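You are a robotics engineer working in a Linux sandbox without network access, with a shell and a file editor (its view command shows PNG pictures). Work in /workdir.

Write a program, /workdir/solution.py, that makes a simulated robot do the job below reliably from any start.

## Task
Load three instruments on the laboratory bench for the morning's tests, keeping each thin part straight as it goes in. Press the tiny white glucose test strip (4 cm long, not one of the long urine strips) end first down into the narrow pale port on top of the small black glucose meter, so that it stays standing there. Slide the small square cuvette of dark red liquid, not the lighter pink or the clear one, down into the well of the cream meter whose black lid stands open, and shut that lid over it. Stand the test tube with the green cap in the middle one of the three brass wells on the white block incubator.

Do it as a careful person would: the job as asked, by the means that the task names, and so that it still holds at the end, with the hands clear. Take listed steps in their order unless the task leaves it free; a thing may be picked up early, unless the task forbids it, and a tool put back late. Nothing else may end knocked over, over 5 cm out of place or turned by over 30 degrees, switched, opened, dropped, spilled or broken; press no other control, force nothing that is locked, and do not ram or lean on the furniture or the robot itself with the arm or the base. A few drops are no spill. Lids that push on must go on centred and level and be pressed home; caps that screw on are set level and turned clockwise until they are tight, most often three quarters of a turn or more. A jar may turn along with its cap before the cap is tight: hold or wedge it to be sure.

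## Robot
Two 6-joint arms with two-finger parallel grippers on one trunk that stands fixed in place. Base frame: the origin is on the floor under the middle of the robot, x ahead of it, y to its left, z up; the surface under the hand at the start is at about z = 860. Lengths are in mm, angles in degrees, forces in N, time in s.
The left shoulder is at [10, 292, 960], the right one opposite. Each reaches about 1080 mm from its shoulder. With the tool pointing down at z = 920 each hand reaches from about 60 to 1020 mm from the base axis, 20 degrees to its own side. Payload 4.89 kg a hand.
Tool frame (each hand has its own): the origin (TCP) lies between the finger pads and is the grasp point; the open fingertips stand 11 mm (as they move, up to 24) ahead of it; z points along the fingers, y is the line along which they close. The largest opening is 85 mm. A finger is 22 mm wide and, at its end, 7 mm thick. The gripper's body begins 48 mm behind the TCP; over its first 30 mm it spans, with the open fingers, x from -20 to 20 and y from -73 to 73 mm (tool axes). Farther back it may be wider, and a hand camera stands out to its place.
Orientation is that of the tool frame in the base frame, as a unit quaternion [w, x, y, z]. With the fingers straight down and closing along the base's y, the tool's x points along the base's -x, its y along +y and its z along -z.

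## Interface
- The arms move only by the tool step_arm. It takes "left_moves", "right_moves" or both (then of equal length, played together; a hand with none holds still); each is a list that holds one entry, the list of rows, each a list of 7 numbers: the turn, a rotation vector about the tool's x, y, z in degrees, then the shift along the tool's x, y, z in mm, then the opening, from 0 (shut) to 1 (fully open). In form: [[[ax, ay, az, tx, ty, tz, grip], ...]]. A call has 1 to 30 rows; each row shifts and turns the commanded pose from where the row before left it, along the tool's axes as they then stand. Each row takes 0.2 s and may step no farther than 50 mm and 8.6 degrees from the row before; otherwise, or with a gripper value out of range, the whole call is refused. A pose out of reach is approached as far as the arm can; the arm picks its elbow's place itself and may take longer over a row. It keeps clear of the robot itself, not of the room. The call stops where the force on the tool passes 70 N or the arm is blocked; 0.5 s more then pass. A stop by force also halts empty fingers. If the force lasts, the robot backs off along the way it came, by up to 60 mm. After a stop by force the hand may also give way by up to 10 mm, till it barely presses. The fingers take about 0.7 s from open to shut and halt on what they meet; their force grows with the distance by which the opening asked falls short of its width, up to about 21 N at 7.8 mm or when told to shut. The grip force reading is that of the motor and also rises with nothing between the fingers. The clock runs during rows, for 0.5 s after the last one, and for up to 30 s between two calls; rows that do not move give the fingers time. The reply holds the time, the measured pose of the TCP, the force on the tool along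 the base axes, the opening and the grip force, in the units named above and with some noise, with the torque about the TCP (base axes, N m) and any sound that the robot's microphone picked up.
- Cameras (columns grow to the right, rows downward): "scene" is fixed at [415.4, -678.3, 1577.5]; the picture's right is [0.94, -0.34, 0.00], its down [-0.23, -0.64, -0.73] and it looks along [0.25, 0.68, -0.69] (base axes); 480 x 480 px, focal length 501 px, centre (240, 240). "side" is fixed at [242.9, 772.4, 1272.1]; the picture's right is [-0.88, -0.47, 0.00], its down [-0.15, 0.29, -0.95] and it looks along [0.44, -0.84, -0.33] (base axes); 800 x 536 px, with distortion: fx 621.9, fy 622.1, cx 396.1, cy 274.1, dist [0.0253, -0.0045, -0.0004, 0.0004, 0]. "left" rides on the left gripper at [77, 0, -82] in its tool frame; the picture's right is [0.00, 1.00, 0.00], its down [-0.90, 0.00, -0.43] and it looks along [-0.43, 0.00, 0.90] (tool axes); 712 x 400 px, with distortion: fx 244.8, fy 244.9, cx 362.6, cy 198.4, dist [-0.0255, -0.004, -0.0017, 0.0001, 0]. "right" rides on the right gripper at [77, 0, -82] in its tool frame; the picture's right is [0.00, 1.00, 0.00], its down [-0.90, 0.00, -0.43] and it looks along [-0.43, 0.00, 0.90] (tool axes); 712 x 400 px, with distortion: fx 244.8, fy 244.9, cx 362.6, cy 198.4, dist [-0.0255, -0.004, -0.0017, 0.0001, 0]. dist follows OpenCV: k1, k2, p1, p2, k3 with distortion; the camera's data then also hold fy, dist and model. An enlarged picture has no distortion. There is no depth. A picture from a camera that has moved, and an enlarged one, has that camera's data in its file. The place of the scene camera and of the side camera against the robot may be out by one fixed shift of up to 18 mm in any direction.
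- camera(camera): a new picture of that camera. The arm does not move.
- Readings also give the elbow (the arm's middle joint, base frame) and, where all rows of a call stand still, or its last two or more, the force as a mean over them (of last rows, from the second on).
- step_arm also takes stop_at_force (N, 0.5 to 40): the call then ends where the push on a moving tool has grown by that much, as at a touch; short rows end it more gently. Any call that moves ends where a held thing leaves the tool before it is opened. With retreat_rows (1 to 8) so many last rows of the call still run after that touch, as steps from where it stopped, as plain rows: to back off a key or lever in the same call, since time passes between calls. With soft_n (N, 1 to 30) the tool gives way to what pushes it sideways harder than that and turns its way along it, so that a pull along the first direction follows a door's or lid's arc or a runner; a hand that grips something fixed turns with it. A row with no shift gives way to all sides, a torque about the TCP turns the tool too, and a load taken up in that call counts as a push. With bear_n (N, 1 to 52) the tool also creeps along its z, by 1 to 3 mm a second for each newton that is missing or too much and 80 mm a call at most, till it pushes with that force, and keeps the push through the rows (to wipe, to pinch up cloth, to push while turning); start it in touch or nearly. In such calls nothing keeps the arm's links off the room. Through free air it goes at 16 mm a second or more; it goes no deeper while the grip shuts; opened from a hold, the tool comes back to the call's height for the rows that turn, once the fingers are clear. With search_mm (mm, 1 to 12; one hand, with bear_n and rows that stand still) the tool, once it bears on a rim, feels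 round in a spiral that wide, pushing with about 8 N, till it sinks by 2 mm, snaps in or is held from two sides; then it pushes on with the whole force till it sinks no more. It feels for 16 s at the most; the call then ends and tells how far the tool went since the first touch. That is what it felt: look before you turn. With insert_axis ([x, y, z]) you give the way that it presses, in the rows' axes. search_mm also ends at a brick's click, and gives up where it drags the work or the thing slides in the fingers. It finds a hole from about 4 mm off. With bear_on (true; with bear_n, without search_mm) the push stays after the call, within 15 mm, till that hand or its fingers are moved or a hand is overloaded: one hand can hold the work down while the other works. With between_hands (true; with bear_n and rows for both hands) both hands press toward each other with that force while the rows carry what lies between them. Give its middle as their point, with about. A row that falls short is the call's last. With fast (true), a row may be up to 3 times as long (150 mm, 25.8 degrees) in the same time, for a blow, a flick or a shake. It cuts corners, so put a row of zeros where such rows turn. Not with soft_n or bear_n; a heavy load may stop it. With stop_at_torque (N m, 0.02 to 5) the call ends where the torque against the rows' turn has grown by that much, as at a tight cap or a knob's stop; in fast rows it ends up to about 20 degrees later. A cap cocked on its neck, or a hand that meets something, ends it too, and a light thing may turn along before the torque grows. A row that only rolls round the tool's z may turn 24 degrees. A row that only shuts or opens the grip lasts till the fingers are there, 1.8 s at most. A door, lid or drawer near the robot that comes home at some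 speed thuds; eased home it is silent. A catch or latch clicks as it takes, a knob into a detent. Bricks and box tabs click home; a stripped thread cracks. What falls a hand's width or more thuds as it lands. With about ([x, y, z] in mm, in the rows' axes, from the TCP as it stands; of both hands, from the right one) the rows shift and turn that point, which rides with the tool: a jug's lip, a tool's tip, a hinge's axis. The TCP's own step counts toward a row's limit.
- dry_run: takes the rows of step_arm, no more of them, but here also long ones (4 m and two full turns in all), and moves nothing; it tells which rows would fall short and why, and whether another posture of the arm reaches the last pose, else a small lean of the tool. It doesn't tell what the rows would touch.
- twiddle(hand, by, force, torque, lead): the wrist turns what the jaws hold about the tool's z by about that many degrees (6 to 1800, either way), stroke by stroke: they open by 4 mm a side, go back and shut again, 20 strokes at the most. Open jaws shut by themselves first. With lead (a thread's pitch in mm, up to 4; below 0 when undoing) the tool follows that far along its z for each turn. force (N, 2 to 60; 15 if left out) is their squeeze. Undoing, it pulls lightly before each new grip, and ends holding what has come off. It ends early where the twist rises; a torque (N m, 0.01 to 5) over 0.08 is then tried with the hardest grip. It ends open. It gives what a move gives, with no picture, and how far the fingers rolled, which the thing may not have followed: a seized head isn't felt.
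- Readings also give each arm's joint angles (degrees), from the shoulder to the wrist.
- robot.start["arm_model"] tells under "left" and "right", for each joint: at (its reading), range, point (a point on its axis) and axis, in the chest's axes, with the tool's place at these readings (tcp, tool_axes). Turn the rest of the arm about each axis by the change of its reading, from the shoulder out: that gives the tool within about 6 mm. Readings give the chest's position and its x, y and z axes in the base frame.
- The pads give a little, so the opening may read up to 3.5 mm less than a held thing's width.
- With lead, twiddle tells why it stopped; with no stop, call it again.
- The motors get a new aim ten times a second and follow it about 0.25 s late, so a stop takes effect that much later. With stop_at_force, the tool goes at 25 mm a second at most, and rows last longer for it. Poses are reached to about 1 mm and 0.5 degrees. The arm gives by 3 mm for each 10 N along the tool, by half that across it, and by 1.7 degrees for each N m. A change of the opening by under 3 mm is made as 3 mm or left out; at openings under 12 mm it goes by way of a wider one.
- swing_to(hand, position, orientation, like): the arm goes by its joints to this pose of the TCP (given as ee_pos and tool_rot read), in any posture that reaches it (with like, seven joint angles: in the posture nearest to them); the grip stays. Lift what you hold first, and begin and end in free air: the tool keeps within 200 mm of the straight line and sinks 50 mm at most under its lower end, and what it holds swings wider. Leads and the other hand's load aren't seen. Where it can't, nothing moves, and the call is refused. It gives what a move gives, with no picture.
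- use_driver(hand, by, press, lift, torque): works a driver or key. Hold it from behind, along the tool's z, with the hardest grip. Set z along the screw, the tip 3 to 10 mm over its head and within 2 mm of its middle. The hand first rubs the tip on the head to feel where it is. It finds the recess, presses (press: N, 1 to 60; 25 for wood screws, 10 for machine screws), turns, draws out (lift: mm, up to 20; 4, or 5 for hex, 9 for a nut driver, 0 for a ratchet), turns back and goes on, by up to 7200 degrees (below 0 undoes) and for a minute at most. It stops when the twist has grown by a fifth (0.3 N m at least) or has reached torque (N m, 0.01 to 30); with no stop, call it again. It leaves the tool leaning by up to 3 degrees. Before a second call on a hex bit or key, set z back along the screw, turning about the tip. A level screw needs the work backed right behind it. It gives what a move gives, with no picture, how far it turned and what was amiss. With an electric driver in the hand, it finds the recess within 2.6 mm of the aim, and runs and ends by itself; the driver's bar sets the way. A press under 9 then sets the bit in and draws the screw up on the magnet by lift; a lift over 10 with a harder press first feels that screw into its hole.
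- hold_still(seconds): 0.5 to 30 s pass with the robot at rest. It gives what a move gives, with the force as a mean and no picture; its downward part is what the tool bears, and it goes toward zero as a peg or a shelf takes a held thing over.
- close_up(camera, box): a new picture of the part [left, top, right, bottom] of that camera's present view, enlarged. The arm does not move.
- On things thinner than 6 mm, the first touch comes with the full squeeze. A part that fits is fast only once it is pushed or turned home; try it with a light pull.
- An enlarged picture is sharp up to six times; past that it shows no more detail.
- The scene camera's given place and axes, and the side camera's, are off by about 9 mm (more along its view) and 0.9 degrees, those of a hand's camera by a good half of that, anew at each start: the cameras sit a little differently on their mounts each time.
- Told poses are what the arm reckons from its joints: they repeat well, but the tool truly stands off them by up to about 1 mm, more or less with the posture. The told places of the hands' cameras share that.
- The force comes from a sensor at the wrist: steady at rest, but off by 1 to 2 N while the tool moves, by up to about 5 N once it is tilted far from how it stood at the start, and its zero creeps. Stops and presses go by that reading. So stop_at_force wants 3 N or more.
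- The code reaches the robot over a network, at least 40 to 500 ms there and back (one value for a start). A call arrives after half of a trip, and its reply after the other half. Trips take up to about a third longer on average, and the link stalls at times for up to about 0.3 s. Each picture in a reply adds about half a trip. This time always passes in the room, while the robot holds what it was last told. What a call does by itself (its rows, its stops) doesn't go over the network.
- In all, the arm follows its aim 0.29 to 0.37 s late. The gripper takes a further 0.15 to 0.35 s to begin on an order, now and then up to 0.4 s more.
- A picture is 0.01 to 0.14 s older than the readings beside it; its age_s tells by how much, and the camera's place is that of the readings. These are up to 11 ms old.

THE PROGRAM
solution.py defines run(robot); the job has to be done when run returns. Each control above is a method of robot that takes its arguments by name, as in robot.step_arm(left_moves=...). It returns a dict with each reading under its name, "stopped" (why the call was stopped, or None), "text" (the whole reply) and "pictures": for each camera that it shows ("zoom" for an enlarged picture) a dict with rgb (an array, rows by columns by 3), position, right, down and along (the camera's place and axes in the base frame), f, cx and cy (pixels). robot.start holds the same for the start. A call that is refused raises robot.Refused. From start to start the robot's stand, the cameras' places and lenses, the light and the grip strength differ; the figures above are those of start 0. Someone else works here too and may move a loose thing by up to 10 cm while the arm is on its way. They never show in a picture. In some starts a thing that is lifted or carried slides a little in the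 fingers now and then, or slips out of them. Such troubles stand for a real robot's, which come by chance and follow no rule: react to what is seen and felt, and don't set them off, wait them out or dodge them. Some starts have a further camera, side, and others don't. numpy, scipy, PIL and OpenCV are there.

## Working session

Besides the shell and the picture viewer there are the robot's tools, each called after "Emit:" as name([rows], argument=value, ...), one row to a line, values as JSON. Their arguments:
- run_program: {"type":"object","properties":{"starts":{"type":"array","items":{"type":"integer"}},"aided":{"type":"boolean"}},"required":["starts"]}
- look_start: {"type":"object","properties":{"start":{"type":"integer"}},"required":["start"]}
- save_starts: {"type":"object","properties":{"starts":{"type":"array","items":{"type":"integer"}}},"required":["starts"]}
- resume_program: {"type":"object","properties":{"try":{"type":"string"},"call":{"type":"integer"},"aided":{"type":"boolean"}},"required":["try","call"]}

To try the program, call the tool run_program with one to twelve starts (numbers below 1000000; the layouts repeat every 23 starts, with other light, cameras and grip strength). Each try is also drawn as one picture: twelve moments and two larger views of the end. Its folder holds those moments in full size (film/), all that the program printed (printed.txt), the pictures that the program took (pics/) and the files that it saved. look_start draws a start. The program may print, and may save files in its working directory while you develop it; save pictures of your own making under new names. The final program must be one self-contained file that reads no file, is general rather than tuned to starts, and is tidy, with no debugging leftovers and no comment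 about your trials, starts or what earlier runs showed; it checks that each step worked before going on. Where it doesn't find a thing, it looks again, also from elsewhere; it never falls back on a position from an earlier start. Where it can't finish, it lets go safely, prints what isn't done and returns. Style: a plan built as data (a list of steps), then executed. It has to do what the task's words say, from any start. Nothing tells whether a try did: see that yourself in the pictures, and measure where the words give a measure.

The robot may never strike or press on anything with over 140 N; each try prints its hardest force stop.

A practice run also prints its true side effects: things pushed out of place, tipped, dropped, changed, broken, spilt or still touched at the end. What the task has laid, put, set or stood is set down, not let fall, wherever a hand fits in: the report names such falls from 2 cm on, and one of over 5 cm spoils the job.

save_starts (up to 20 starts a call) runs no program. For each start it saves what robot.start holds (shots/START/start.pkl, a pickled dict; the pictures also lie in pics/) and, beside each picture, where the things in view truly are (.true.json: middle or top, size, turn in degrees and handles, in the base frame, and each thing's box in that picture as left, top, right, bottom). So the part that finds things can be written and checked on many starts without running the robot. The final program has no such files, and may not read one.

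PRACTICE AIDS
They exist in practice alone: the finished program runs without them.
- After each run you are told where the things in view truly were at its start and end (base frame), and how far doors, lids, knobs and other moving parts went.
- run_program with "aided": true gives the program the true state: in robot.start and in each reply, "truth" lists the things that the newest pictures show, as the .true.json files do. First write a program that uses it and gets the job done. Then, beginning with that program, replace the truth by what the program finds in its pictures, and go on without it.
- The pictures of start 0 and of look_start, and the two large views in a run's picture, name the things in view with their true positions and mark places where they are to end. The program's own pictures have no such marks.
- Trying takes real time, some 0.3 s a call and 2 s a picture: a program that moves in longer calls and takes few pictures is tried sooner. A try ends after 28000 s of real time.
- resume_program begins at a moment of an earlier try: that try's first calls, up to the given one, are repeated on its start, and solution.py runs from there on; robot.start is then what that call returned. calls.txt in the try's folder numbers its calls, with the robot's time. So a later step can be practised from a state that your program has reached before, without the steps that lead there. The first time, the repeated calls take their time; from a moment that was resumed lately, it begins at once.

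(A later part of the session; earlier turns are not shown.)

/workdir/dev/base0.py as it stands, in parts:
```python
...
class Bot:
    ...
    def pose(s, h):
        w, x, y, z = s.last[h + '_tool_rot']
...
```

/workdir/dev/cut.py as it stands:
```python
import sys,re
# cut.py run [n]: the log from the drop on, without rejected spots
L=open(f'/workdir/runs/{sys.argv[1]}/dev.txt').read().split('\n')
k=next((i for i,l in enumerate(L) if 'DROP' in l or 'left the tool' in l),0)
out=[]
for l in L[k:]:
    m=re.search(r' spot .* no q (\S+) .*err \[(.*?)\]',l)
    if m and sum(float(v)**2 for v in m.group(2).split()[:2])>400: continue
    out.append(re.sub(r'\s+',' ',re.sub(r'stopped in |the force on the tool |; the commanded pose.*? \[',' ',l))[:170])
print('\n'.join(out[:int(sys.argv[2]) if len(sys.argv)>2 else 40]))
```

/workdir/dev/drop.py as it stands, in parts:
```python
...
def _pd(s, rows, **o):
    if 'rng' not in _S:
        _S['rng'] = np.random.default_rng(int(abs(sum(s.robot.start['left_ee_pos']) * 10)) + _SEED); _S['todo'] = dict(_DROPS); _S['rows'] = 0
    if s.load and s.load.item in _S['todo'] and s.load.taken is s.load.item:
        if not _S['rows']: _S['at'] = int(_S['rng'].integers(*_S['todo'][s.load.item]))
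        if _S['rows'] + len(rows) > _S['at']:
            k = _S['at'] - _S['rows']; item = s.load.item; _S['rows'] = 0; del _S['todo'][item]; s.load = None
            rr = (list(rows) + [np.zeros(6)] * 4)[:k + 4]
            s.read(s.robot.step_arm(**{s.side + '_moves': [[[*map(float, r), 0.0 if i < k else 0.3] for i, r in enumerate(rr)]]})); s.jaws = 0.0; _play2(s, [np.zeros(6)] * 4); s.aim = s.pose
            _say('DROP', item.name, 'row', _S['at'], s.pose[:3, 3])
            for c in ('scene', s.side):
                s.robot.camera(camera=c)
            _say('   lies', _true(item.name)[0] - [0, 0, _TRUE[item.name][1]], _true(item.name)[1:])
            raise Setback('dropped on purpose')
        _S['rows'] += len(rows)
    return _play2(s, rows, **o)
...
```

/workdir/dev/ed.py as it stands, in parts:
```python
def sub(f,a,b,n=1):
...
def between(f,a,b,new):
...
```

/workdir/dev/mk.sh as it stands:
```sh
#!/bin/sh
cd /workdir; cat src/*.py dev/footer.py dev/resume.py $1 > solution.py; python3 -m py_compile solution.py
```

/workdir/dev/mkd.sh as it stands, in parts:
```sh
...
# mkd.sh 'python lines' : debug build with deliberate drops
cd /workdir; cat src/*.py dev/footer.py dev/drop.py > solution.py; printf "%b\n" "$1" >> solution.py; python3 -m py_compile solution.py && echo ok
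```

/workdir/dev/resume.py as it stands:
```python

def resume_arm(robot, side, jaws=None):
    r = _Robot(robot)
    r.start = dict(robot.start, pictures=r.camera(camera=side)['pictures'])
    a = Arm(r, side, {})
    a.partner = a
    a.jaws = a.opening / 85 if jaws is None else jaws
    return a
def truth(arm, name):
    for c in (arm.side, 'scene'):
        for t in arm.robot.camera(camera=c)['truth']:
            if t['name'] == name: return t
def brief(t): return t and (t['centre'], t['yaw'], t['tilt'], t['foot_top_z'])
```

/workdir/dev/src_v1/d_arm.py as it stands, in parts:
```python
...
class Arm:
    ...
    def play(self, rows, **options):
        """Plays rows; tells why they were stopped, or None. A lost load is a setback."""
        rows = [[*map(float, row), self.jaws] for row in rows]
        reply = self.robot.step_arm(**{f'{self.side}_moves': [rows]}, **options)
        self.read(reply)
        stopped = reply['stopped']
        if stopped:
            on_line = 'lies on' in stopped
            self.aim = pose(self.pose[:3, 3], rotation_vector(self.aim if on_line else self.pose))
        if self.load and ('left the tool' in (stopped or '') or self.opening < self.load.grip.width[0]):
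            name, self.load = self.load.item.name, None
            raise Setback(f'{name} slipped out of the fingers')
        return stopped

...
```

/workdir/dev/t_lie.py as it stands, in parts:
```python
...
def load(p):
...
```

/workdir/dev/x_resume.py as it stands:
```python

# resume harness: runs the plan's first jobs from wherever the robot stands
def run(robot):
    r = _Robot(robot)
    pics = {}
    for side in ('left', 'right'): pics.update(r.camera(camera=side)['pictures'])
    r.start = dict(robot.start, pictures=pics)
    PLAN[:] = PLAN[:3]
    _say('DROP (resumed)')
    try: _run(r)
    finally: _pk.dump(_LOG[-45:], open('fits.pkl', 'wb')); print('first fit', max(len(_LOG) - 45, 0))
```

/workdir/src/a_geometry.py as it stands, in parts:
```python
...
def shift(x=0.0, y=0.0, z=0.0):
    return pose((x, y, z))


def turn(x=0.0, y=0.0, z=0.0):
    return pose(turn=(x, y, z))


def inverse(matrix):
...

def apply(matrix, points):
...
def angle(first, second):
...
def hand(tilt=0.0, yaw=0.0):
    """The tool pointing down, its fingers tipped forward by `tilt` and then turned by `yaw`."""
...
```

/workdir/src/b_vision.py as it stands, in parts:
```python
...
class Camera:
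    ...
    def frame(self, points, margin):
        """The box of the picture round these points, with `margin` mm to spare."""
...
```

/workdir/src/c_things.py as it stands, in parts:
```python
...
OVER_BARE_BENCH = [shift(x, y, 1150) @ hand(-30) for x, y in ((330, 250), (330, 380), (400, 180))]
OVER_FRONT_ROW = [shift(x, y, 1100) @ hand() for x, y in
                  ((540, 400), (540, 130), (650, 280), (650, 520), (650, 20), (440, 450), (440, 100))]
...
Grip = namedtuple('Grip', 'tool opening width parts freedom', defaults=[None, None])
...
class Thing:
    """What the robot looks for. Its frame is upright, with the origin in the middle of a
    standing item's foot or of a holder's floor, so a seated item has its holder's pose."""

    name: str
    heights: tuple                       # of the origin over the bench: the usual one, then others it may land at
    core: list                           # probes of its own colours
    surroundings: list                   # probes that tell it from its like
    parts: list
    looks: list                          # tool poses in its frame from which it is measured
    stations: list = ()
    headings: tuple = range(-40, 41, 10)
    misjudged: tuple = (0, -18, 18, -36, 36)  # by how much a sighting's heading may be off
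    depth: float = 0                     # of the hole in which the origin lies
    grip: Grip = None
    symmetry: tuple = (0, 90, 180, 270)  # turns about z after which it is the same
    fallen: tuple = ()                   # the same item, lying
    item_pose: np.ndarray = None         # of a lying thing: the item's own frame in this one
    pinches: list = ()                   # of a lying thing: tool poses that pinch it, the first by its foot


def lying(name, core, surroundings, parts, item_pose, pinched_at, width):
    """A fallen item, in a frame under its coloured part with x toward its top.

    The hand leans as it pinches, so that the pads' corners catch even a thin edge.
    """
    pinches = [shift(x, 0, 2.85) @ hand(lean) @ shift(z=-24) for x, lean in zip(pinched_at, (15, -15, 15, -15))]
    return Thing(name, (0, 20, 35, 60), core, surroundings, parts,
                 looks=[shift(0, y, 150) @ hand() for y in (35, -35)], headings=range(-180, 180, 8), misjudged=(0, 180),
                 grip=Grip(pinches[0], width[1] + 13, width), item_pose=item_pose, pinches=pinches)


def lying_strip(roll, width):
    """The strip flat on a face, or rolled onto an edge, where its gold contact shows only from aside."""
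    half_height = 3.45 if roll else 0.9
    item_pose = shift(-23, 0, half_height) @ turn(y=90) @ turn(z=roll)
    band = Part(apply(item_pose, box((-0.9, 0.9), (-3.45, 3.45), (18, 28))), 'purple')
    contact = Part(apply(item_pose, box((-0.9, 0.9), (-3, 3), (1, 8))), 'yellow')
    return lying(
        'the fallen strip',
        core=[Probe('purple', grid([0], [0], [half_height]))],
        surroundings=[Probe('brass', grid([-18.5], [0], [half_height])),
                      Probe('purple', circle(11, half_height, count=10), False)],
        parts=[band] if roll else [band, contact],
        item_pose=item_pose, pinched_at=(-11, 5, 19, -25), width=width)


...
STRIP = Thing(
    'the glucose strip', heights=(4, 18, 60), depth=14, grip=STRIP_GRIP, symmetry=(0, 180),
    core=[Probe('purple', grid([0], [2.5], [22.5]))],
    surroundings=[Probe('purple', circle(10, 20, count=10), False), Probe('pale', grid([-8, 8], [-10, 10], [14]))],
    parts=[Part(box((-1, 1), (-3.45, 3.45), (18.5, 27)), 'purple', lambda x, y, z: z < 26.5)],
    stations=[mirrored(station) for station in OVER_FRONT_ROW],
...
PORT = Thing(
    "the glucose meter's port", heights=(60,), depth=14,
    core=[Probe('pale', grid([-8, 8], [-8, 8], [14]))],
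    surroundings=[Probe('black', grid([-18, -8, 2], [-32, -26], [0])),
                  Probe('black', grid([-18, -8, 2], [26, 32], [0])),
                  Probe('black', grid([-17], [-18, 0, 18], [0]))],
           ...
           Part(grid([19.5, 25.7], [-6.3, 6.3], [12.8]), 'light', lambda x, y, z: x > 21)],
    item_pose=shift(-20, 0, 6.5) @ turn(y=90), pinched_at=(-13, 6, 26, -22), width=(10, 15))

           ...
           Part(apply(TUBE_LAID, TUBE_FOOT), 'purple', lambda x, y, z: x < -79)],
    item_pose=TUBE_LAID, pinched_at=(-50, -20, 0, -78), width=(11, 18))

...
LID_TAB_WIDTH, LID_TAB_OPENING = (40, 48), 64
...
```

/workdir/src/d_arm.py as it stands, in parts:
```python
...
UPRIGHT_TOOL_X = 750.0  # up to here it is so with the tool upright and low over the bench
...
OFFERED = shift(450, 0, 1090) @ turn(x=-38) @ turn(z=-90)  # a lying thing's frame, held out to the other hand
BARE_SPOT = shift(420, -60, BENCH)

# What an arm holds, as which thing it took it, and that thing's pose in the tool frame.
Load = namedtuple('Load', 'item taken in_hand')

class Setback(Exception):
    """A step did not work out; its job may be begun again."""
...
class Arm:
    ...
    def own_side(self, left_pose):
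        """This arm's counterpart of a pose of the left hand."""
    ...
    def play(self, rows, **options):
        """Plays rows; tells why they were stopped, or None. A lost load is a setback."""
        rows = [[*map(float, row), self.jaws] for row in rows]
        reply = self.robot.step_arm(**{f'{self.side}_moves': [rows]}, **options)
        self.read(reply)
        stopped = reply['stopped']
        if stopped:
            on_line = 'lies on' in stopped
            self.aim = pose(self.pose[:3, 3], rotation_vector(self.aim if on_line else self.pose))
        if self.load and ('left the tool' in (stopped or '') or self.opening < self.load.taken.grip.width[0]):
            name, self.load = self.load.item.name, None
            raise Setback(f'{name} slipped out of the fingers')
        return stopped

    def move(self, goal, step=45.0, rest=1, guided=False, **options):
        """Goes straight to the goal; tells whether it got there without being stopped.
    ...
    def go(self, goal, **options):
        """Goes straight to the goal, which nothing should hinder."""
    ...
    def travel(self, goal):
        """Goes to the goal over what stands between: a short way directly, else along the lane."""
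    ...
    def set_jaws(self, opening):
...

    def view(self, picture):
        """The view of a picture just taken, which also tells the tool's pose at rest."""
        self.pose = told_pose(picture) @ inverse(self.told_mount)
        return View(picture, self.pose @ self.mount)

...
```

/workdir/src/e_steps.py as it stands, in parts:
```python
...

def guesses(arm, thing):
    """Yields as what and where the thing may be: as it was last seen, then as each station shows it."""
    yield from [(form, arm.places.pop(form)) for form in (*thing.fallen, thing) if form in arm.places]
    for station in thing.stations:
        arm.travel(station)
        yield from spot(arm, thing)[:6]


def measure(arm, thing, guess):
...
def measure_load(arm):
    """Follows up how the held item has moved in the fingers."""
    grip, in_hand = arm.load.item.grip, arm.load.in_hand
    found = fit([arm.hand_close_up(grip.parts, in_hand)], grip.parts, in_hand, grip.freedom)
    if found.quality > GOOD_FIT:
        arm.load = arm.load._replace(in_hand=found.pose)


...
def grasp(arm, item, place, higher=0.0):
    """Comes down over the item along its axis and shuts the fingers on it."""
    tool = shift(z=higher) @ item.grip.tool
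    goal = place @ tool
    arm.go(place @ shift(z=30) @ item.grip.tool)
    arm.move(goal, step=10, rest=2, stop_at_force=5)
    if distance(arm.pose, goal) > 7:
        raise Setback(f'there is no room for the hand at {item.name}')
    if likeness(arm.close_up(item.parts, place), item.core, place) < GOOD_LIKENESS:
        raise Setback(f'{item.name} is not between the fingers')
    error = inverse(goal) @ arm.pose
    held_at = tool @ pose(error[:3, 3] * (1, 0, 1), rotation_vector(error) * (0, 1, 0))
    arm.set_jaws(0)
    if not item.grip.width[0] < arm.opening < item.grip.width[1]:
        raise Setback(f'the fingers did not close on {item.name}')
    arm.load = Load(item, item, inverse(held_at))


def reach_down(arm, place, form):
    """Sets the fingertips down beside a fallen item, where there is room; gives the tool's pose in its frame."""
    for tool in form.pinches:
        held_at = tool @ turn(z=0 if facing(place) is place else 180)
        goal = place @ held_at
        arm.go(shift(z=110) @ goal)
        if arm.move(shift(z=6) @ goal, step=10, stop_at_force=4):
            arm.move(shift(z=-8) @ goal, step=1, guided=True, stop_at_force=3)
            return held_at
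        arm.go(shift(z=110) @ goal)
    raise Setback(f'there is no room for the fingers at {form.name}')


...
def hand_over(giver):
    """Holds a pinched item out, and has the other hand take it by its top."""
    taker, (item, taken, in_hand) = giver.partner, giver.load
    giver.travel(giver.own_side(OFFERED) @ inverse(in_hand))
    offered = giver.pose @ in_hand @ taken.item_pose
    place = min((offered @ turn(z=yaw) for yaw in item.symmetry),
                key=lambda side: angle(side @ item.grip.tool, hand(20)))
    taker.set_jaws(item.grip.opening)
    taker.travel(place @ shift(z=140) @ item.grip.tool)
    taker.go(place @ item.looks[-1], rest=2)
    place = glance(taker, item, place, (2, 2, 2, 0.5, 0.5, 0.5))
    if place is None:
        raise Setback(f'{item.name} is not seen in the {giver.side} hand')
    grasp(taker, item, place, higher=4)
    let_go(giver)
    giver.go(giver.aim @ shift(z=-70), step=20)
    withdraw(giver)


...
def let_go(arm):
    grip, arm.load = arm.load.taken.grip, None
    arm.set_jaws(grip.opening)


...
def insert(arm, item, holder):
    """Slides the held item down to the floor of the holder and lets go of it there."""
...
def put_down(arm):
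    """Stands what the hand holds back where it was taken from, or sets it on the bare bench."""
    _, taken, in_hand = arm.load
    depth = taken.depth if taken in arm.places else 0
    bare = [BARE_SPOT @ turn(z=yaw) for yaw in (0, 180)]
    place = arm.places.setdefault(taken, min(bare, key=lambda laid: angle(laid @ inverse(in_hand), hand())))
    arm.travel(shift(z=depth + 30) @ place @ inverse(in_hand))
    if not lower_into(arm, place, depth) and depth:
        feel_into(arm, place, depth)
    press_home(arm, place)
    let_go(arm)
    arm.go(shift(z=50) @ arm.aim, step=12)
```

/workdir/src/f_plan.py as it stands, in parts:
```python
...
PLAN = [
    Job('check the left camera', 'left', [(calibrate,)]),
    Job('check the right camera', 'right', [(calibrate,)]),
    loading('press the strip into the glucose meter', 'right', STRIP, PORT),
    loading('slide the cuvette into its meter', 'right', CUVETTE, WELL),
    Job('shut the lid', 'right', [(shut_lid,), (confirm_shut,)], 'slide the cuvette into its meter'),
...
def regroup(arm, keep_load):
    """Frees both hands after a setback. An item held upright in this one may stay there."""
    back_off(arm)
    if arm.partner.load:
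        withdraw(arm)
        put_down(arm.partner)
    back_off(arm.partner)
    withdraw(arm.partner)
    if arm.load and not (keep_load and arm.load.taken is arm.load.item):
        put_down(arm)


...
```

View /workdir/pics/m.png

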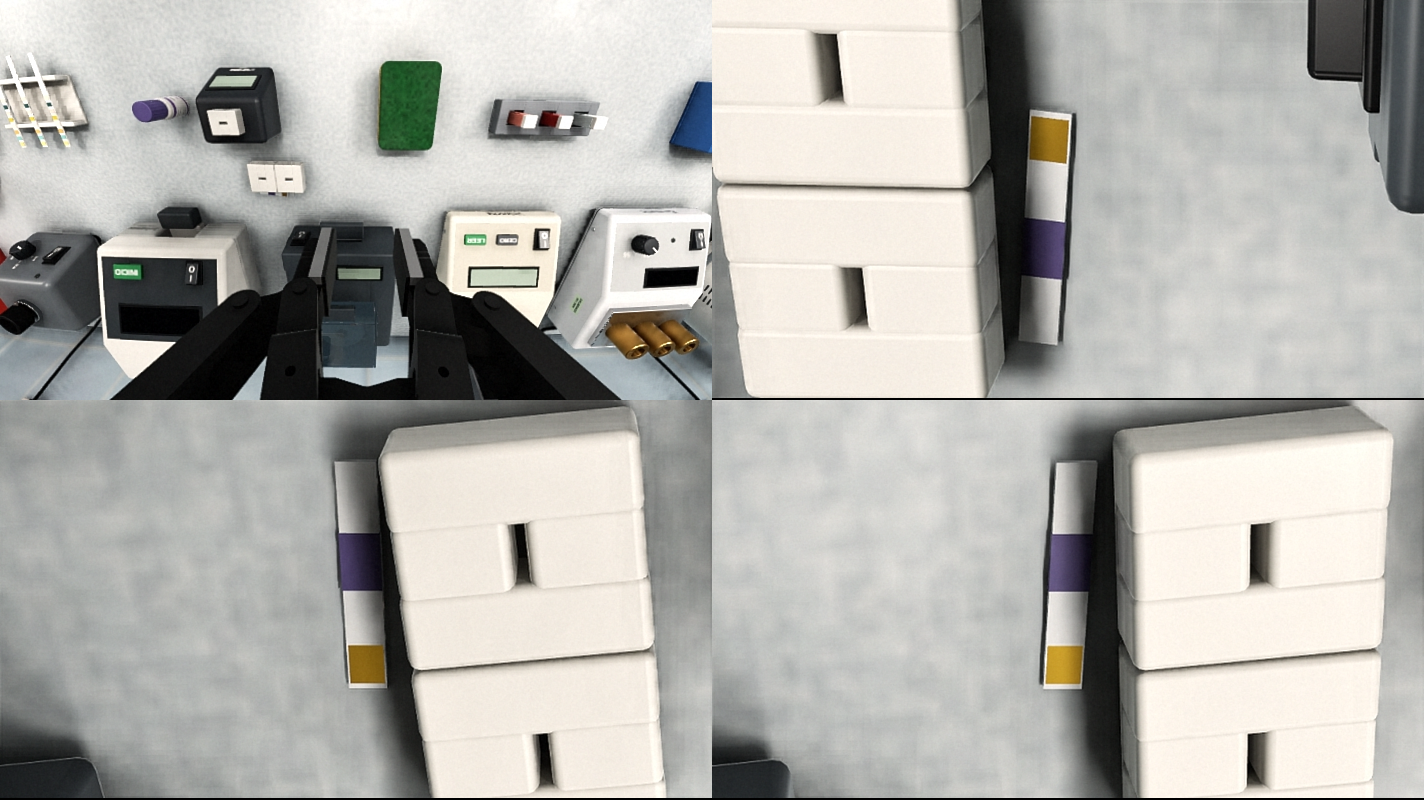

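```bash
cd /workdir; python3 - <<'E'
import sys; sys.path.insert(0,'dev')
from ed import *
between('src/c_things.py','def lying(','\n\ndef lying_strip','''def pinching(x, y, lean, yaw=0):
    """The tool with its shut fingertips on the bench. It leans, so that the pads' corners catch a thin edge."""
    return shift(x, y, 2.85) @ hand(lean, yaw) @ shift(z=-24)


def by_sides(xs, opening, width):
    return [Grip(pinching(x, 0, lean), opening, width) for x, lean in zip(xs, (15, -15, 15, -15))]


def by_ends(middle, length):
    return [Grip(pinching(middle, 7.5 * side, 15 * side, 90), length + 8, (length - 4, length + 2)) for side in (1, -1)]


def lying(name, core, surroundings, parts, item_pose, pinches):
    """A fallen item, in a frame under its coloured part with x toward its top."""
    return Thing(name, (0, 20, 35, 60), core, surroundings, parts, item_pose=item_pose, pinches=pinches,
                 looks=[shift(0, y, 150) @ hand() for y in (35, -35)], headings=range(-180, 180, 8), misjudged=(0, 180))
''')
sub('src/c_things.py','pinched_at=(-11, 5, 19, -25), width=width)','pinches=by_sides((-11, 5, 19, -25), 14, width) + by_ends(-3, 40))')
sub('src/c_things.py','pinched_at=(-13, 6, 26, -22), width=(10, 15))','pinches=by_sides((-13, 6, 26, -22), 22, (10, 15)) + by_ends(3, 46))')
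sub('src/c_things.py','pinched_at=(-50, -20, 0, -78), width=(11, 18))','pinches=by_sides((-50, -20, 0, -78), 25, (11, 18)))')
sub('src/c_things.py','# of a lying thing: tool poses that pinch it, the first by its foot','# of a lying thing: its grips, the first by its foot')
sub('src/d_arm.py','''# What an arm holds, as which thing it took it, and that thing's pose in the tool frame.
Load = namedtuple('Load', 'item taken in_hand')''','''# What an arm holds, in which form and grip it took it, and that form's pose in the tool frame.
Load = namedtuple('Load', 'item form grip in_hand')''')
sub('src/d_arm.py','self.load.taken.grip.width[0]','self.load.grip.width[0]')
sub('src/e_steps.py','Load(item, item, inverse(held_at))','Load(item, item, item.grip, inverse(held_at))')
sub('src/e_steps.py','''    arm.set_jaws(0)
    if not item.grip.width[0] < arm.opening < item.grip.width[1]:
        raise Setback(f'the fingers did not close on {item.name}')
''','''    arm.shut_on(item.name, item.grip.width)
''')
sub('src/e_steps.py','''    arm.set_jaws(0)
    if not LID_TAB_WIDTH[0] < arm.opening < LID_TAB_WIDTH[1]:
        raise Setback("the fingers did not close on the lid's tab")
''','''    arm.shut_on("the lid's tab", LID_TAB_WIDTH)
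''')
sub('src/d_arm.py','''    def view(self, picture):''','''    def shut_on(self, name, width):
        """Shuts the fingers, which must halt within this range of widths."""
        self.set_jaws(0)
        if not width[0] < self.opening < width[1]:
            raise Setback(f'the fingers did not close on {name}')

    def view(self, picture):''')
between('src/e_steps.py','def reach_down(','    offered = giver.pose','''def reach_down(arm, goal, opening):
    """Sets the open fingertips down as at this pose; tells whether there was room for them."""
    above = shift(z=110) @ goal
    arm.travel(above)
    arm.set_jaws(opening)
    if not arm.move(shift(z=5) @ goal, step=10, stop_at_force=4):
        arm.go(above)
        return False
    arm.move(shift(z=-10) @ goal, step=1, guided=True, stop_at_force=3)
    return True


def pinch(arm, item, form):
    """Lifts a fallen item, in the first of its grips for which there is room."""
    place = arm.places[form]
    for grip in form.pinches:
        held_at = min((grip.tool @ turn(z=roll) for roll in (0, 180)), key=lambda tool: angle(place @ tool, hand()))
        if reach_down(arm, place @ held_at, grip.opening):
            arm.shut_on(form.name, grip.width)
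            arm.load = Load(item, form, grip, inverse(held_at))
            del arm.places[form]
            arm.go(shift(z=120) @ arm.aim, step=12)
            return
    raise Setback(f'there is no room for the fingers at {form.name}')


def hand_over(giver):
    """Holds a pinched item out, and has the other hand take it by its top."""
    taker, (item, form, _, in_hand) = giver.partner, giver.load
    giver.travel(giver.own_side(OFFERED) @ inverse(in_hand))
''')
sub('src/e_steps.py','in_hand @ taken.item_pose','in_hand @ form.item_pose')
sub('src/e_steps.py','grip, in_hand = arm.load.item.grip, arm.load.in_hand','grip, in_hand = arm.load.grip, arm.load.in_hand')
sub('src/e_steps.py','arm.load.taken.grip, None','arm.load.grip, None')
between('src/e_steps.py','    _, taken, in_hand = arm.load','    arm.travel(shift(z=depth + 30)','''    _, form, _, in_hand = arm.load
    depth = form.depth if form in arm.places else 0
    bare = [BARE_SPOT @ turn(z=yaw) for yaw in (0, 180)]
    place = arm.places.setdefault(form, min(bare, key=lambda laid: angle(laid @ inverse(in_hand), hand())))
''')
sub('src/f_plan.py','arm.load.taken is','arm.load.form is')
between('src/e_steps.py','def guesses(','        arm.travel(station)','''def guesses(arm, thing):
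    """Yields as what and where the thing may be: where it was last seen, round about there, or anywhere."""
    last_seen = [(form, arm.places.pop(form)) for form in (*thing.fallen, thing) if form in arm.places]
    yield from last_seen
    nearby = [shift(*place[:2, 3]) @ station for _, place in last_seen if place[0, 3] < UPRIGHT_TOOL_X
              for station in OVER_A_PLACE]
    for station in nearby + thing.stations:
''')
sub('src/c_things.py','''OVER_FRONT_ROW = [''','''OVER_A_PLACE = [shift(z=1020) @ hand(yaw=yaw) @ shift(x=-60) for yaw in (-90, 90)]
OVER_FRONT_ROW = [''')
sub('dev/drop.py','s.load.taken','s.load.form')
E
grep -n taken src/*.py dev/footer.py; cat >> dev/x_resume.py <<'E'
_find = find
def find(arm, holder):
    _find(arm, holder)
    if 'seeded' not in _S: _S['seeded'] = 1; arm.places[STRIP] = shift(80, 40, -56) @ arm.places[PORT]
PLAN[2].steps[0] = (find, PORT)
E
dev/mk.sh dev/x_resume.py
```

```text
src/d_arm.py:124:        """The view of a picture just taken, which also tells the tool's pose at rest."""
src/e_steps.py:59:    """The thing's pose from close-ups taken at its looks; the arm ends at the last of them."""
src/e_steps.py:349:    """Stands what the hand holds back where it was taken from, or sets it on the bare bench."""
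```

Emit:
resume_program(try="034_start29", call=49, aided=true)

```text
start 29: the program ran to its end; ended at 747 s after 359 calls; force stops 0; side effects: none; picture: runs/040_start29/film.png
truly, at the start (base frame, mm): glucose strip middle [690.0, -380.0, 884.0], turned -90.0 degrees; glucose meter strip port top [610.0, -420.0, 920.0], turned -90.0 degrees; sample cuvette middle [610.0, -60.0, 888.0], turned -90.0 degrees; haemoglobin meter cuvette well top [905.0, -80.0, 932.0], turned -90.0 degrees; haemoglobin meter lid middle [986.0, -80.0, 977.0], turned to 95.0 degrees (shut 0.0, open 95.0); reagent tube middle [600.0, 450.0, 915.0], turned -90.0 degrees; block incubator middle well top [905.0, 150.0, 948.0], turned -90.0 degrees; blood tube middle [580.0, 200.0, 915.0], turned -90.0 degrees; blood tube middle [620.0, 160.0, 915.0], turned -90.0 degrees; blood tube middle [620.0, 240.0, 915.0], turned -90.0 degrees; blood tube middle [580.0, 280.0, 915.0], turned -90.0 degrees; sample rack middle [600.0, 220.0, 885.0], turned -90.0 degrees; centrifuge timer dial middle [707.0, 344.0, 932.0], turned to 0.0 degrees (shut 0.0, open 120.0); block incubator heat dial middle [768.0, 108.0, 919.0], turned to 0.0 degrees (shut 0.0, open 90.0); blank cuvette middle [610.0, -20.0, 888.0], turned -90.0 degrees; block incubator power switch middle [767.0, 205.0, 910.0], turned to -0.0 degrees (shut 0.0, open 24.0)
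truly, at the end (base frame, mm): glucose strip middle [423.0, -74.0, 861.0], turned 103.0 degrees; glucose meter strip port top [609.0, -422.0, 920.0], turned -91.0 degrees; sample cuvette middle [610.0, -60.0, 888.0], turned -90.0 degrees; haemoglobin meter cuvette well top [905.0, -80.0, 932.0], turned -90.0 degrees; haemoglobin meter lid middle [986.0, -80.0, 977.0], turned to 95.0 degrees (shut 0.0, open 95.0); reagent tube middle [600.0, 450.0, 915.0], turned -90.0 degrees; block incubator middle well top [905.0, 150.0, 948.0], turned -90.0 degrees; control cuvette middle [610.0, -100.0, 888.0], turned -90.0 degrees; cuvette stand middle [610.0, -60.0, 870.0], turned -90.0 degrees; blank cuvette middle [610.0, -20.0, 888.0], turned -90.0 degrees; sponge middle [600.0, -229.0, 876.0]; blood tube middle [620.0, 160.0, 915.0], turned -90.0 degrees; blood tube middle [580.0, 200.0, 915.0], turned -90.0 degrees; sample rack middle [600.0, 220.0, 885.0], turned -90.0 degrees; haemoglobin meter zero key middle [769.0, -80.0, 902.0], slid to -0.0 (shut 0.0, open 2.0); haemoglobin meter power switch middle [769.0, -30.0, 903.0], turned to -0.0 degrees (shut 0.0, open 24.0)
truly, parts that move: haemoglobin meter lid turns from 0 (shut) to 95 (open) degrees: 95 at the start, 95 to 95 on the way, 95 at the end; centrifuge timer dial turns from 0 (shut) to 120 (open) degrees: 0 at the start, 0 to 0 on the way, 0 at the end; block incubator heat dial turns from 0 (shut) to 90 (open) degrees: 0 at the start, 0 to 0 on the way, 0 at the end; block incubator power switch turns from 0 (shut) to 24 (open) degrees: -0 at the start, -0 to -0 on the way, -0 at the end; label printer power switch turns from 0 (shut) to 24 (open) degrees: -0 at the start, -0 to -0 on the way, -0 at the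 end; label printer print key slides from 0 (shut) to 2 (open) mm: -0 at the start, -0 to -0 on the way, -0 at the end; urine strip reader power switch turns from 0 (shut) to 24 (open) degrees: -0 at the start, -0 to -0 on the way, -0 at the end; urine strip reader start key slides from 0 (shut) to 2 (open) mm: -0 at the start, -0 to -0 on the way, -0 at the end
Setback: there is no room for the fingers at the fallen strip.
Setback: there is no room for the fingers at the fallen strip.
Setback: there is no room for the fingers at the fallen strip.
Setback: there is no room for the fingers at the fallen strip.
Setback: there is no room for the fingers at the fallen strip.
Setback: the glucose strip slipped out of the fingers.
Setback: the glucose strip slipped out of the fingers.
Setback: the fingers did not close on the fallen strip.
Not done: press the strip into the glucose meter (the fingers did not close on the fallen strip).
first fit 5
```

```bash
cd /workdir; R=$(ls runs | tail -1); echo $R; python3 dev/cut.py $R 300 | grep -v 'spot lucose' | grep -v 'spot fallen strip no' | head -44
```

```text
040_start29
 0.0 DROP (resumed)
 88.8 #0 spot meter's port OK q 1.00 err [ 1.48 -1.85 0.02] yaw 0.0
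 97.9 #1 measure meter's port 1 OK q 0.99 like [1.] err [ 0.09 -1.2 0.67] yaw 0.1
 100.1 #2 measure meter's port 2 OK q 0.99 like [1. 1.] err [ 0.16 -1.19 0.71] yaw 0.0
 105.4 #3 measure lucose strip 1 no q 0.60 like [0.] err [27.29 9.2 23.47] yaw -0.9
 108.8 #9 spot fallen strip OK q 1.00 err [ 0.72 -1.25 -0.08] yaw -72.3
 108.8 #13 spot fallen strip OK q 0.62 err [-0.95 -1.66 2.44] yaw -72.6
 123.4 #16 measure fallen strip 1 OK q 1.00 like [1.] err [ 0.79 -2.61 -2.01] yaw -72.3
 125.6 #17 measure fallen strip 2 OK q 1.00 like [1. 1.] err [ 0.97 -1.32 1.59] yaw -72.4
 135.9 call 60 STOP row 11 (right hand): changed by as much as was asked 658.4, -376.3, 903.8] [0.8, 0.1, 0.6] 13.4 []
 145.9 call 64 STOP row 11 (right hand): changed by as much as was asked 665.8, -404.0, 904.3] [-0.1, 0.3, 1.3] 13.4 []
 155.9 call 68 STOP row 11 (right hand): changed by as much as was asked 666.7, -405.3, 904.8] [0.5, 0.3, 1.8] 13.4 []
 165.9 call 72 STOP row 11 (right hand): changed by as much as was asked 657.9, -375.2, 905.8] [0.3, 0.4, 1.2] 13.4 []
 180.2 call 78 STOP row 12 (right hand): changed by as much as was asked 662.9, -390.0, 900.0] [1.0, 0.1, 2.3] 47.7 []
 190.3 call 82 STOP row 12 (right hand): changed by as much as was asked 661.0, -390.8, 901.3] [0.0, 1.1, 1.3] 47.7 []
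 203.0 #18 glance lucose strip 1 no q 0.78 like [0.] err [-51.09 -31.93 75.94] yaw -0.1
 208.1 #19 measure fallen strip 1 OK q 1.00 like [1.] err [ 0.52 -2.15 -1.75] yaw -72.3
 210.3 #20 measure fallen strip 2 OK q 0.99 like [1. 1.] err [ 0.75 -1.08 1.74] yaw -72.4
 220.5 call 100 STOP row 12 (right hand): changed by as much as was asked 657.2, -375.9, 899.7] [0.7, 0.3, 1.5] 13.4 []
 230.5 call 104 STOP row 11 (right hand): changed by as much as was asked 665.9, -404.2, 904.4] [0.7, 0.3, 1.5] 13.4 []
 240.5 call 108 STOP row 11 (right hand): changed by as much as was asked 666.5, -405.3, 904.8] [0.7, 0.9, 1.9] 13.4 []
 250.5 call 112 STOP row 11 (right hand): changed by as much as was asked 657.8, -375.2, 905.6] [0.7, 0.3, 0.6] 13.4 []
 264.9 call 118 STOP row 12 (right hand): changed by as much as was asked 663.1, -390.0, 900.0] [1.3, 0.6, 2.0] 47.7 []
 275.1 call 122 STOP row 12 (right hand): changed by as much as was asked 660.9, -391.0, 901.2] [-0.3, 1.5, 1.1] 47.7 []
 287.5 #21 glance lucose strip 1 no q 0.72 like [0.] err [-51.2 -31.95 76.32] yaw -0.2
 292.6 #22 measure fallen strip 1 OK q 1.00 like [1.] err [ 0.47 -2.21 -1.77] yaw -72.3
 294.8 #23 measure fallen strip 2 OK q 1.00 like [1. 1.] err [ 0.73 -1.04 2.02] yaw -72.4
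 305.2 call 140 STOP row 12 (right hand): changed by as much as was asked 657.6, -376.5, 899.6] [0.0, 0.4, 1.7] 13.4 []
 315.3 call 144 STOP row 11 (right hand): changed by as much as was asked 666.1, -403.6, 904.4] [0.3, 0.7, 1.7] 13.4 []
 325.3 call 148 STOP row 11 (right hand): changed by as much as was asked 666.0, -405.1, 904.9] [0.6, 0.1, 1.1] 13.4 []
 335.3 call 152 STOP row 11 (right hand): changed by as much as was asked 657.8, -374.8, 905.5] [0.7, 0.5, 0.5] 13.4 []
 350.1 call 158 STOP row 12 (right hand): changed by as much as was asked 662.8, -389.4, 899.6] [1.5, 0.9, 1.9] 47.7 []
 360.2 call 162 STOP row 12 (right hand): changed by as much as was asked 661.0, -390.9, 901.3] [-0.2, 0.8, 1.8] 47.7 []
 372.6 #24 glance lucose strip 1 no q 0.75 like [0.] err [-51.31 -32.02 76.84] yaw -0.1
 377.8 #25 measure fallen strip 1 OK q 0.99 like [1.] err [ 0.49 -2.28 -1.79] yaw -72.3
 380.0 #26 measure fallen strip 2 OK q 1.00 like [1. 1.] err [ 0.72 -1.12 1.85] yaw -72.3
 390.2 call 180 STOP row 12 (right hand): changed by as much as was asked 657.8, -376.4, 899.6] [0.5, 0.3, 2.0] 13.4 []
 400.2 call 184 STOP row 11 (right hand): changed by as much as was asked 666.0, -403.7, 904.4] [0.6, 0.8, 2.3] 13.4 []
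 410.2 call 188 STOP row 11 (right hand): changed by as much as was asked 666.7, -405.3, 904.6] [0.5, 0.0, 2.2] 13.4 []
 420.2 call 192 STOP row 11 (right hand): changed by as much as was asked 657.5, -375.1, 905.7] [0.6, 0.5, 1.5] 13.4 []
 434.9 call 198 STOP row 12 (right hand): changed by as much as was asked 663.1, -390.0, 899.7] [1.6, 1.0, 2.3] 47.7 []
 445.0 call 202 STOP row 12 (right hand): changed by as much as was asked 661.0, -390.0, 901.4] [-0.1, 1.6, 2.4] 47.7 []
 457.6 #27 glance lucose strip 1 no q 0.69 like [0.] err [-51.64 -32.05 77.47] yaw -0.1
 463.0 #28 measure fallen strip 1 OK q 0.99 like [1.] err [ 0.89 -2.19 -1.49] yaw -72.3
```

```bash
cd /workdir; python3 dev/cut.py 040_start29 300 | grep -v 'spot lucose' | grep -v 'spot fallen strip no' | awk '$1>540' | cut -c1-150; awk '$1>560' runs/040_start29/trace.txt | sed 's/  */ /g' | awk '{print $1,$2,$3,$4,$6,$7,$8,$9,$(NF-2),$(NF-1)}' | grep -v "'stop" | awk '$NF<9' | head -40
```

```text
 542.5 #30 glance lucose strip 1 no q 0.76 like [0.] err [-51.55 -32.01 77.55] yaw -0.2
 547.9 #31 measure fallen strip 1 OK q 1.00 like [1.] err [ 0.4 -2.41 -2.24] yaw -72.3
 550.0 #32 measure fallen strip 2 OK q 0.99 like [1. 1.] err [ 0.7 -1.1 2.01] yaw -72.4
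 560.5 call 260 STOP row 12 (right hand): changed by as much as was asked 657.9, -376.2, 898.5] [1.0, 0.4, 2.3] 13.4 []
 570.6 call 264 STOP row 11 (right hand): changed by as much as was asked 666.7, -403.6, 904.5] [1.1, 0.2, 2.2] 13.4 []
 580.6 call 268 STOP row 11 (right hand): changed by as much as was asked 666.4, -404.9, 904.6] [1.0, -0.3, 1.9] 13.4 []
 590.6 call 272 STOP row 11 (right hand): changed by as much as was asked 657.4, -375.4, 905.9] [1.0, 0.2, 2.3] 13.4 []
 605.4 call 278 STOP row 12 (right hand): changed by as much as was asked 663.0, -390.1, 898.8] [1.2, 0.8, 2.7] 48.3 []
 619.1 call 283 STOP row 11 (right hand): changed by as much as was asked 660.5, -390.6, 883.6] [0.1, 0.7, 1.4] 48.6 []
 627.5 call 287 STOP row 5 (right hand): the held thing left the tool 551.9, -251.2, 1039.5] [0.5, -0.1, 0.2] 11.5 ['heard: thud']
 638.8 #33 glance lucose strip 1 no q 0.65 like [0.] err [ -21.73 -199.02 45.5 ] yaw -0.2
 646.7 #34 measure fallen strip 1 no q 0.00 like [0.] err [-214. 162. -32.1] yaw 0.0
 653.0 #36 spot fallen strip OK q 0.68 err [ 13.36 -11.46 -12.08] yaw -126.7
 653.0 #37 spot fallen strip OK q 0.84 err [-1.77 1.42 2.87] yaw -125.9
 653.0 #39 spot fallen strip OK q 0.79 err [ 31.13 -26.15 -29.56] yaw -125.6
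 653.0 #40 spot fallen strip OK q 0.91 err [10.74 -9.26 -9.56] yaw -126.1
 669.5 #43 measure fallen strip 1 no q 0.00 like [0.] err [10.74 -9.26 -9.56] yaw -126.1
 672.5 #44 measure fallen strip 1 no q 0.17 like [0.] err [ 30.34 -25.67 -29.58] yaw -120.4
 675.5 #45 measure fallen strip 1 OK q 0.97 like [1.] err [ 2.64 -0.32 -1.15] yaw -125.8
 677.7 #46 measure fallen strip 2 OK q 0.98 like [1. 1.] err [ 1.51 -1.06 1.7 ] yaw -125.7
 708.0 call 338 STOP row 4 (right hand): the held thing left the tool 437.6, -59.8, 894.3] [0.4, 0.3, 0.6] 0.0 []
 718.5 #47 glance lucose strip 1 no q 0.76 like [0.] err [ 185.38 -361.04 77.73] yaw -0.2
 726.3 #48 measure fallen strip 1 OK q 0.90 like [1.] err [ 2.88 -1.31 -2.86] yaw 179.9
 728.5 #49 measure fallen strip 2 OK q 0.93 like [1. 1.] err [ 1.3 -0.66 1.45] yaw -180.0
 741.6 call 356 STOP row 10 (right hand): changed by as much as was asked 440.3, -60.4, 886.6] [0.5, 0.1, 1.7] 14.1 []
698.3 334 shut_on 2 [ 640.79 -211.51 909.83] open 6.4
701.6 335 go 12 [ 640.79 -211.51 1029.83] open 6.4
704.0 336 go 7 [ 437.21 -60. 1040. open 6.4
705.9 337 go 5 [437.21 -60. 916.03] off open 6.4
743.3 357 shut_on 2 [440.3 -60.4 886.6] off open 0.0
```

```bash
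cd /workdir; cat > dev/x_drag.py <<'E'

def run(robot):
    a = resume_arm(robot, 'right')
    for dy, move, deep, lean, spin in ((5, (0, 25), 0.5, 0, 0), (-5, (0, -25), 1.5, 0, 0), (6, (25, 0), 0.5, 0, 0), (0, (25, 0), 0.5, 0, 0), (11, (0, 25), 0.5, 15, 90), (-11, (0, -25), 0.5, -15, 90)):
        t = truth(a, 'glucose strip'); yaw = t['yaw'] % 180 - 270
        place = shift(*t['centre'][:2], 860) @ turn(z=yaw)
        goal = min((place @ shift(0, dy, 1.6 + 2.85 * (lean != 0)) @ hand(lean, spin) @ shift(z=-24) @ turn(z=r) for r in (0, 180)), key=lambda g: angle(g, hand()))
        a.set_jaws(0); a.go(shift(z=90) @ goal); a.move(shift(z=4) @ goal, step=10, stop_at_force=4)
        a.move(shift(z=-8) @ goal, step=1, guided=True, stop_at_force=3)
        z0 = a.pose[2, 3]
        a.move(shift(z=-deep) @ a.aim, guided=True)
        a.move(shift(*(place[:3, :3] @ (*move, 0))) @ a.aim, step=3, guided=True); F = _S['F']; z1 = a.pose[2, 3]
        a.move(shift(z=90) @ a.aim, step=15); a.set_jaws(40); t2 = truth(a, 'glucose strip')
        print(dy, move, deep, lean, 'z', z0, z1, F, apply(inverse(place), t2['centre']), brief(t2))
E
dev/mk.sh dev/x_drag.py
```

```text
(no output)
```

Emit:
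resume_program(try="026_start3", call=79, aided=true)

```text
start 3: the program ran to its end; ended at 240 s after 61 calls; force stops 0; side effects: none; picture: runs/041_start3/film.png
truly, at the start (base frame, mm): glucose strip middle [690.0, -380.0, 884.0], turned -90.0 degrees; glucose meter strip port top [610.0, -420.0, 920.0], turned -90.0 degrees; sample cuvette middle [610.0, -60.0, 888.0], turned -90.0 degrees; haemoglobin meter cuvette well top [905.0, -80.0, 932.0], turned -90.0 degrees; haemoglobin meter lid middle [986.0, -80.0, 977.0], turned to 95.0 degrees (shut 0.0, open 95.0); reagent tube middle [600.0, 450.0, 915.0], turned -90.0 degrees; block incubator middle well top [905.0, 150.0, 948.0], turned -90.0 degrees; blood tube middle [580.0, 200.0, 915.0], turned -90.0 degrees; blood tube middle [620.0, 160.0, 915.0], turned -90.0 degrees; sponge middle [600.0, -230.0, 876.0]; blood tube middle [620.0, 240.0, 915.0], turned -90.0 degrees; blood tube middle [580.0, 280.0, 915.0], turned -90.0 degrees; sample rack middle [600.0, 220.0, 885.0], turned -90.0 degrees; glucose meter middle [595.0, -420.0, 897.0], turned -90.0 degrees; control cuvette middle [610.0, -100.0, 888.0], turned -90.0 degrees; blank cuvette middle [610.0, -20.0, 888.0], turned -90.0 degrees
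truly, at the end (base frame, mm): glucose strip middle [458.0, -443.0, 861.0], turned -79.0 degrees; glucose meter strip port top [610.0, -420.0, 920.0], turned -90.0 degrees; sample cuvette middle [610.0, -60.0, 888.0], turned -90.0 degrees; haemoglobin meter cuvette well top [905.0, -80.0, 932.0], turned -90.0 degrees; haemoglobin meter lid middle [986.0, -80.0, 977.0], turned to 95.0 degrees (shut 0.0, open 95.0); reagent tube middle [600.0, 450.0, 915.0], turned -90.0 degrees; block incubator middle well top [905.0, 150.0, 948.0], turned -90.0 degrees; glucose meter middle [595.0, -420.0, 897.0], turned -90.0 degrees; strip stand middle [690.0, -398.0, 869.0], turned -90.0 degrees; sponge middle [600.0, -230.0, 876.0]; label printer power switch middle [768.0, -366.0, 902.0], turned to -0.0 degrees (shut 0.0, open 24.0); urine strip reader power switch middle [796.0, -500.0, 944.0], turned to -0.0 degrees (shut 0.0, open 24.0); label printer print key middle [800.0, -350.0, 937.0], slid to -0.0 (shut 0.0, open 2.0); control cuvette middle [610.0, -100.0, 888.0], turned -90.0 degrees; balance tube middle [600.0, 490.0, 915.0], turned -90.0 degrees; urine strip reader tray middle [823.0, -550.0, 872.0], slid to 0.0 (shut 0.0, open 135.0)
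truly, parts that move: haemoglobin meter lid turns from 0 (shut) to 95 (open) degrees: 95 at the start, 95 to 95 on the way, 95 at the end; label printer power switch turns from 0 (shut) to 24 (open) degrees: -0 at the start, -0 to -0 on the way, -0 at the end; urine strip reader power switch turns from 0 (shut) to 24 (open) degrees: -0 at the start, -0 to -0 on the way, -0 at the end; label printer print key slides from 0 (shut) to 2 (open) mm: -0 at the start, -0 to -0 on the way, -0 at the end; urine strip reader tray slides from 0 (shut) to 135 (open) mm: 0 at the start, 0 to 0 on the way, 0 at the end
5 (0, 25) 0.5 0 z 885.4 885.2 [0.4, -0.2, 2.7] [-0.67 25.7   1.  ] ([511.0, -456.0, 861.0], -78.0, 90, [860.0, 862.0])
-5 (0, -25) 1.5 0 z 885.4 885.2 [2.0, -2.5, 2.8] [  0.88 -24.72   1.  ] ([505.0, -432.0, 861.0], -78.0, 90, [860.0, 862.0])
6 (25, 0) 0.5 0 z 885.4 885.2 [1.3, 0.0, 2.2] [24.52 -0.1   1.  ] ([481.0, -437.0, 861.0], -78.0, 90, [860.0, 862.0])
0 (25, 0) 0.5 0 z 885.8 885.5 [1.6, -0.6, 1.5] [23.12 -1.85  1.  ] ([458.0, -440.0, 861.0], -79.0, 90, [860.0, 862.0])
11 (0, 25) 0.5 15 z 887.4 887.4 [0.0, -0.2, -1.2] [ 0.33 12.16  1.  ] ([460.0, -452.0, 861.0], -79.0, 90, [860.0, 862.0])
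-11 (0, -25) 0.5 -15 z 887.6 887.1 [2.0, -1.1, -0.7] [ 0.25 -9.22  1.  ] ([458.0, -443.0, 861.0], -79.0, 90, [860.0, 862.0])
```

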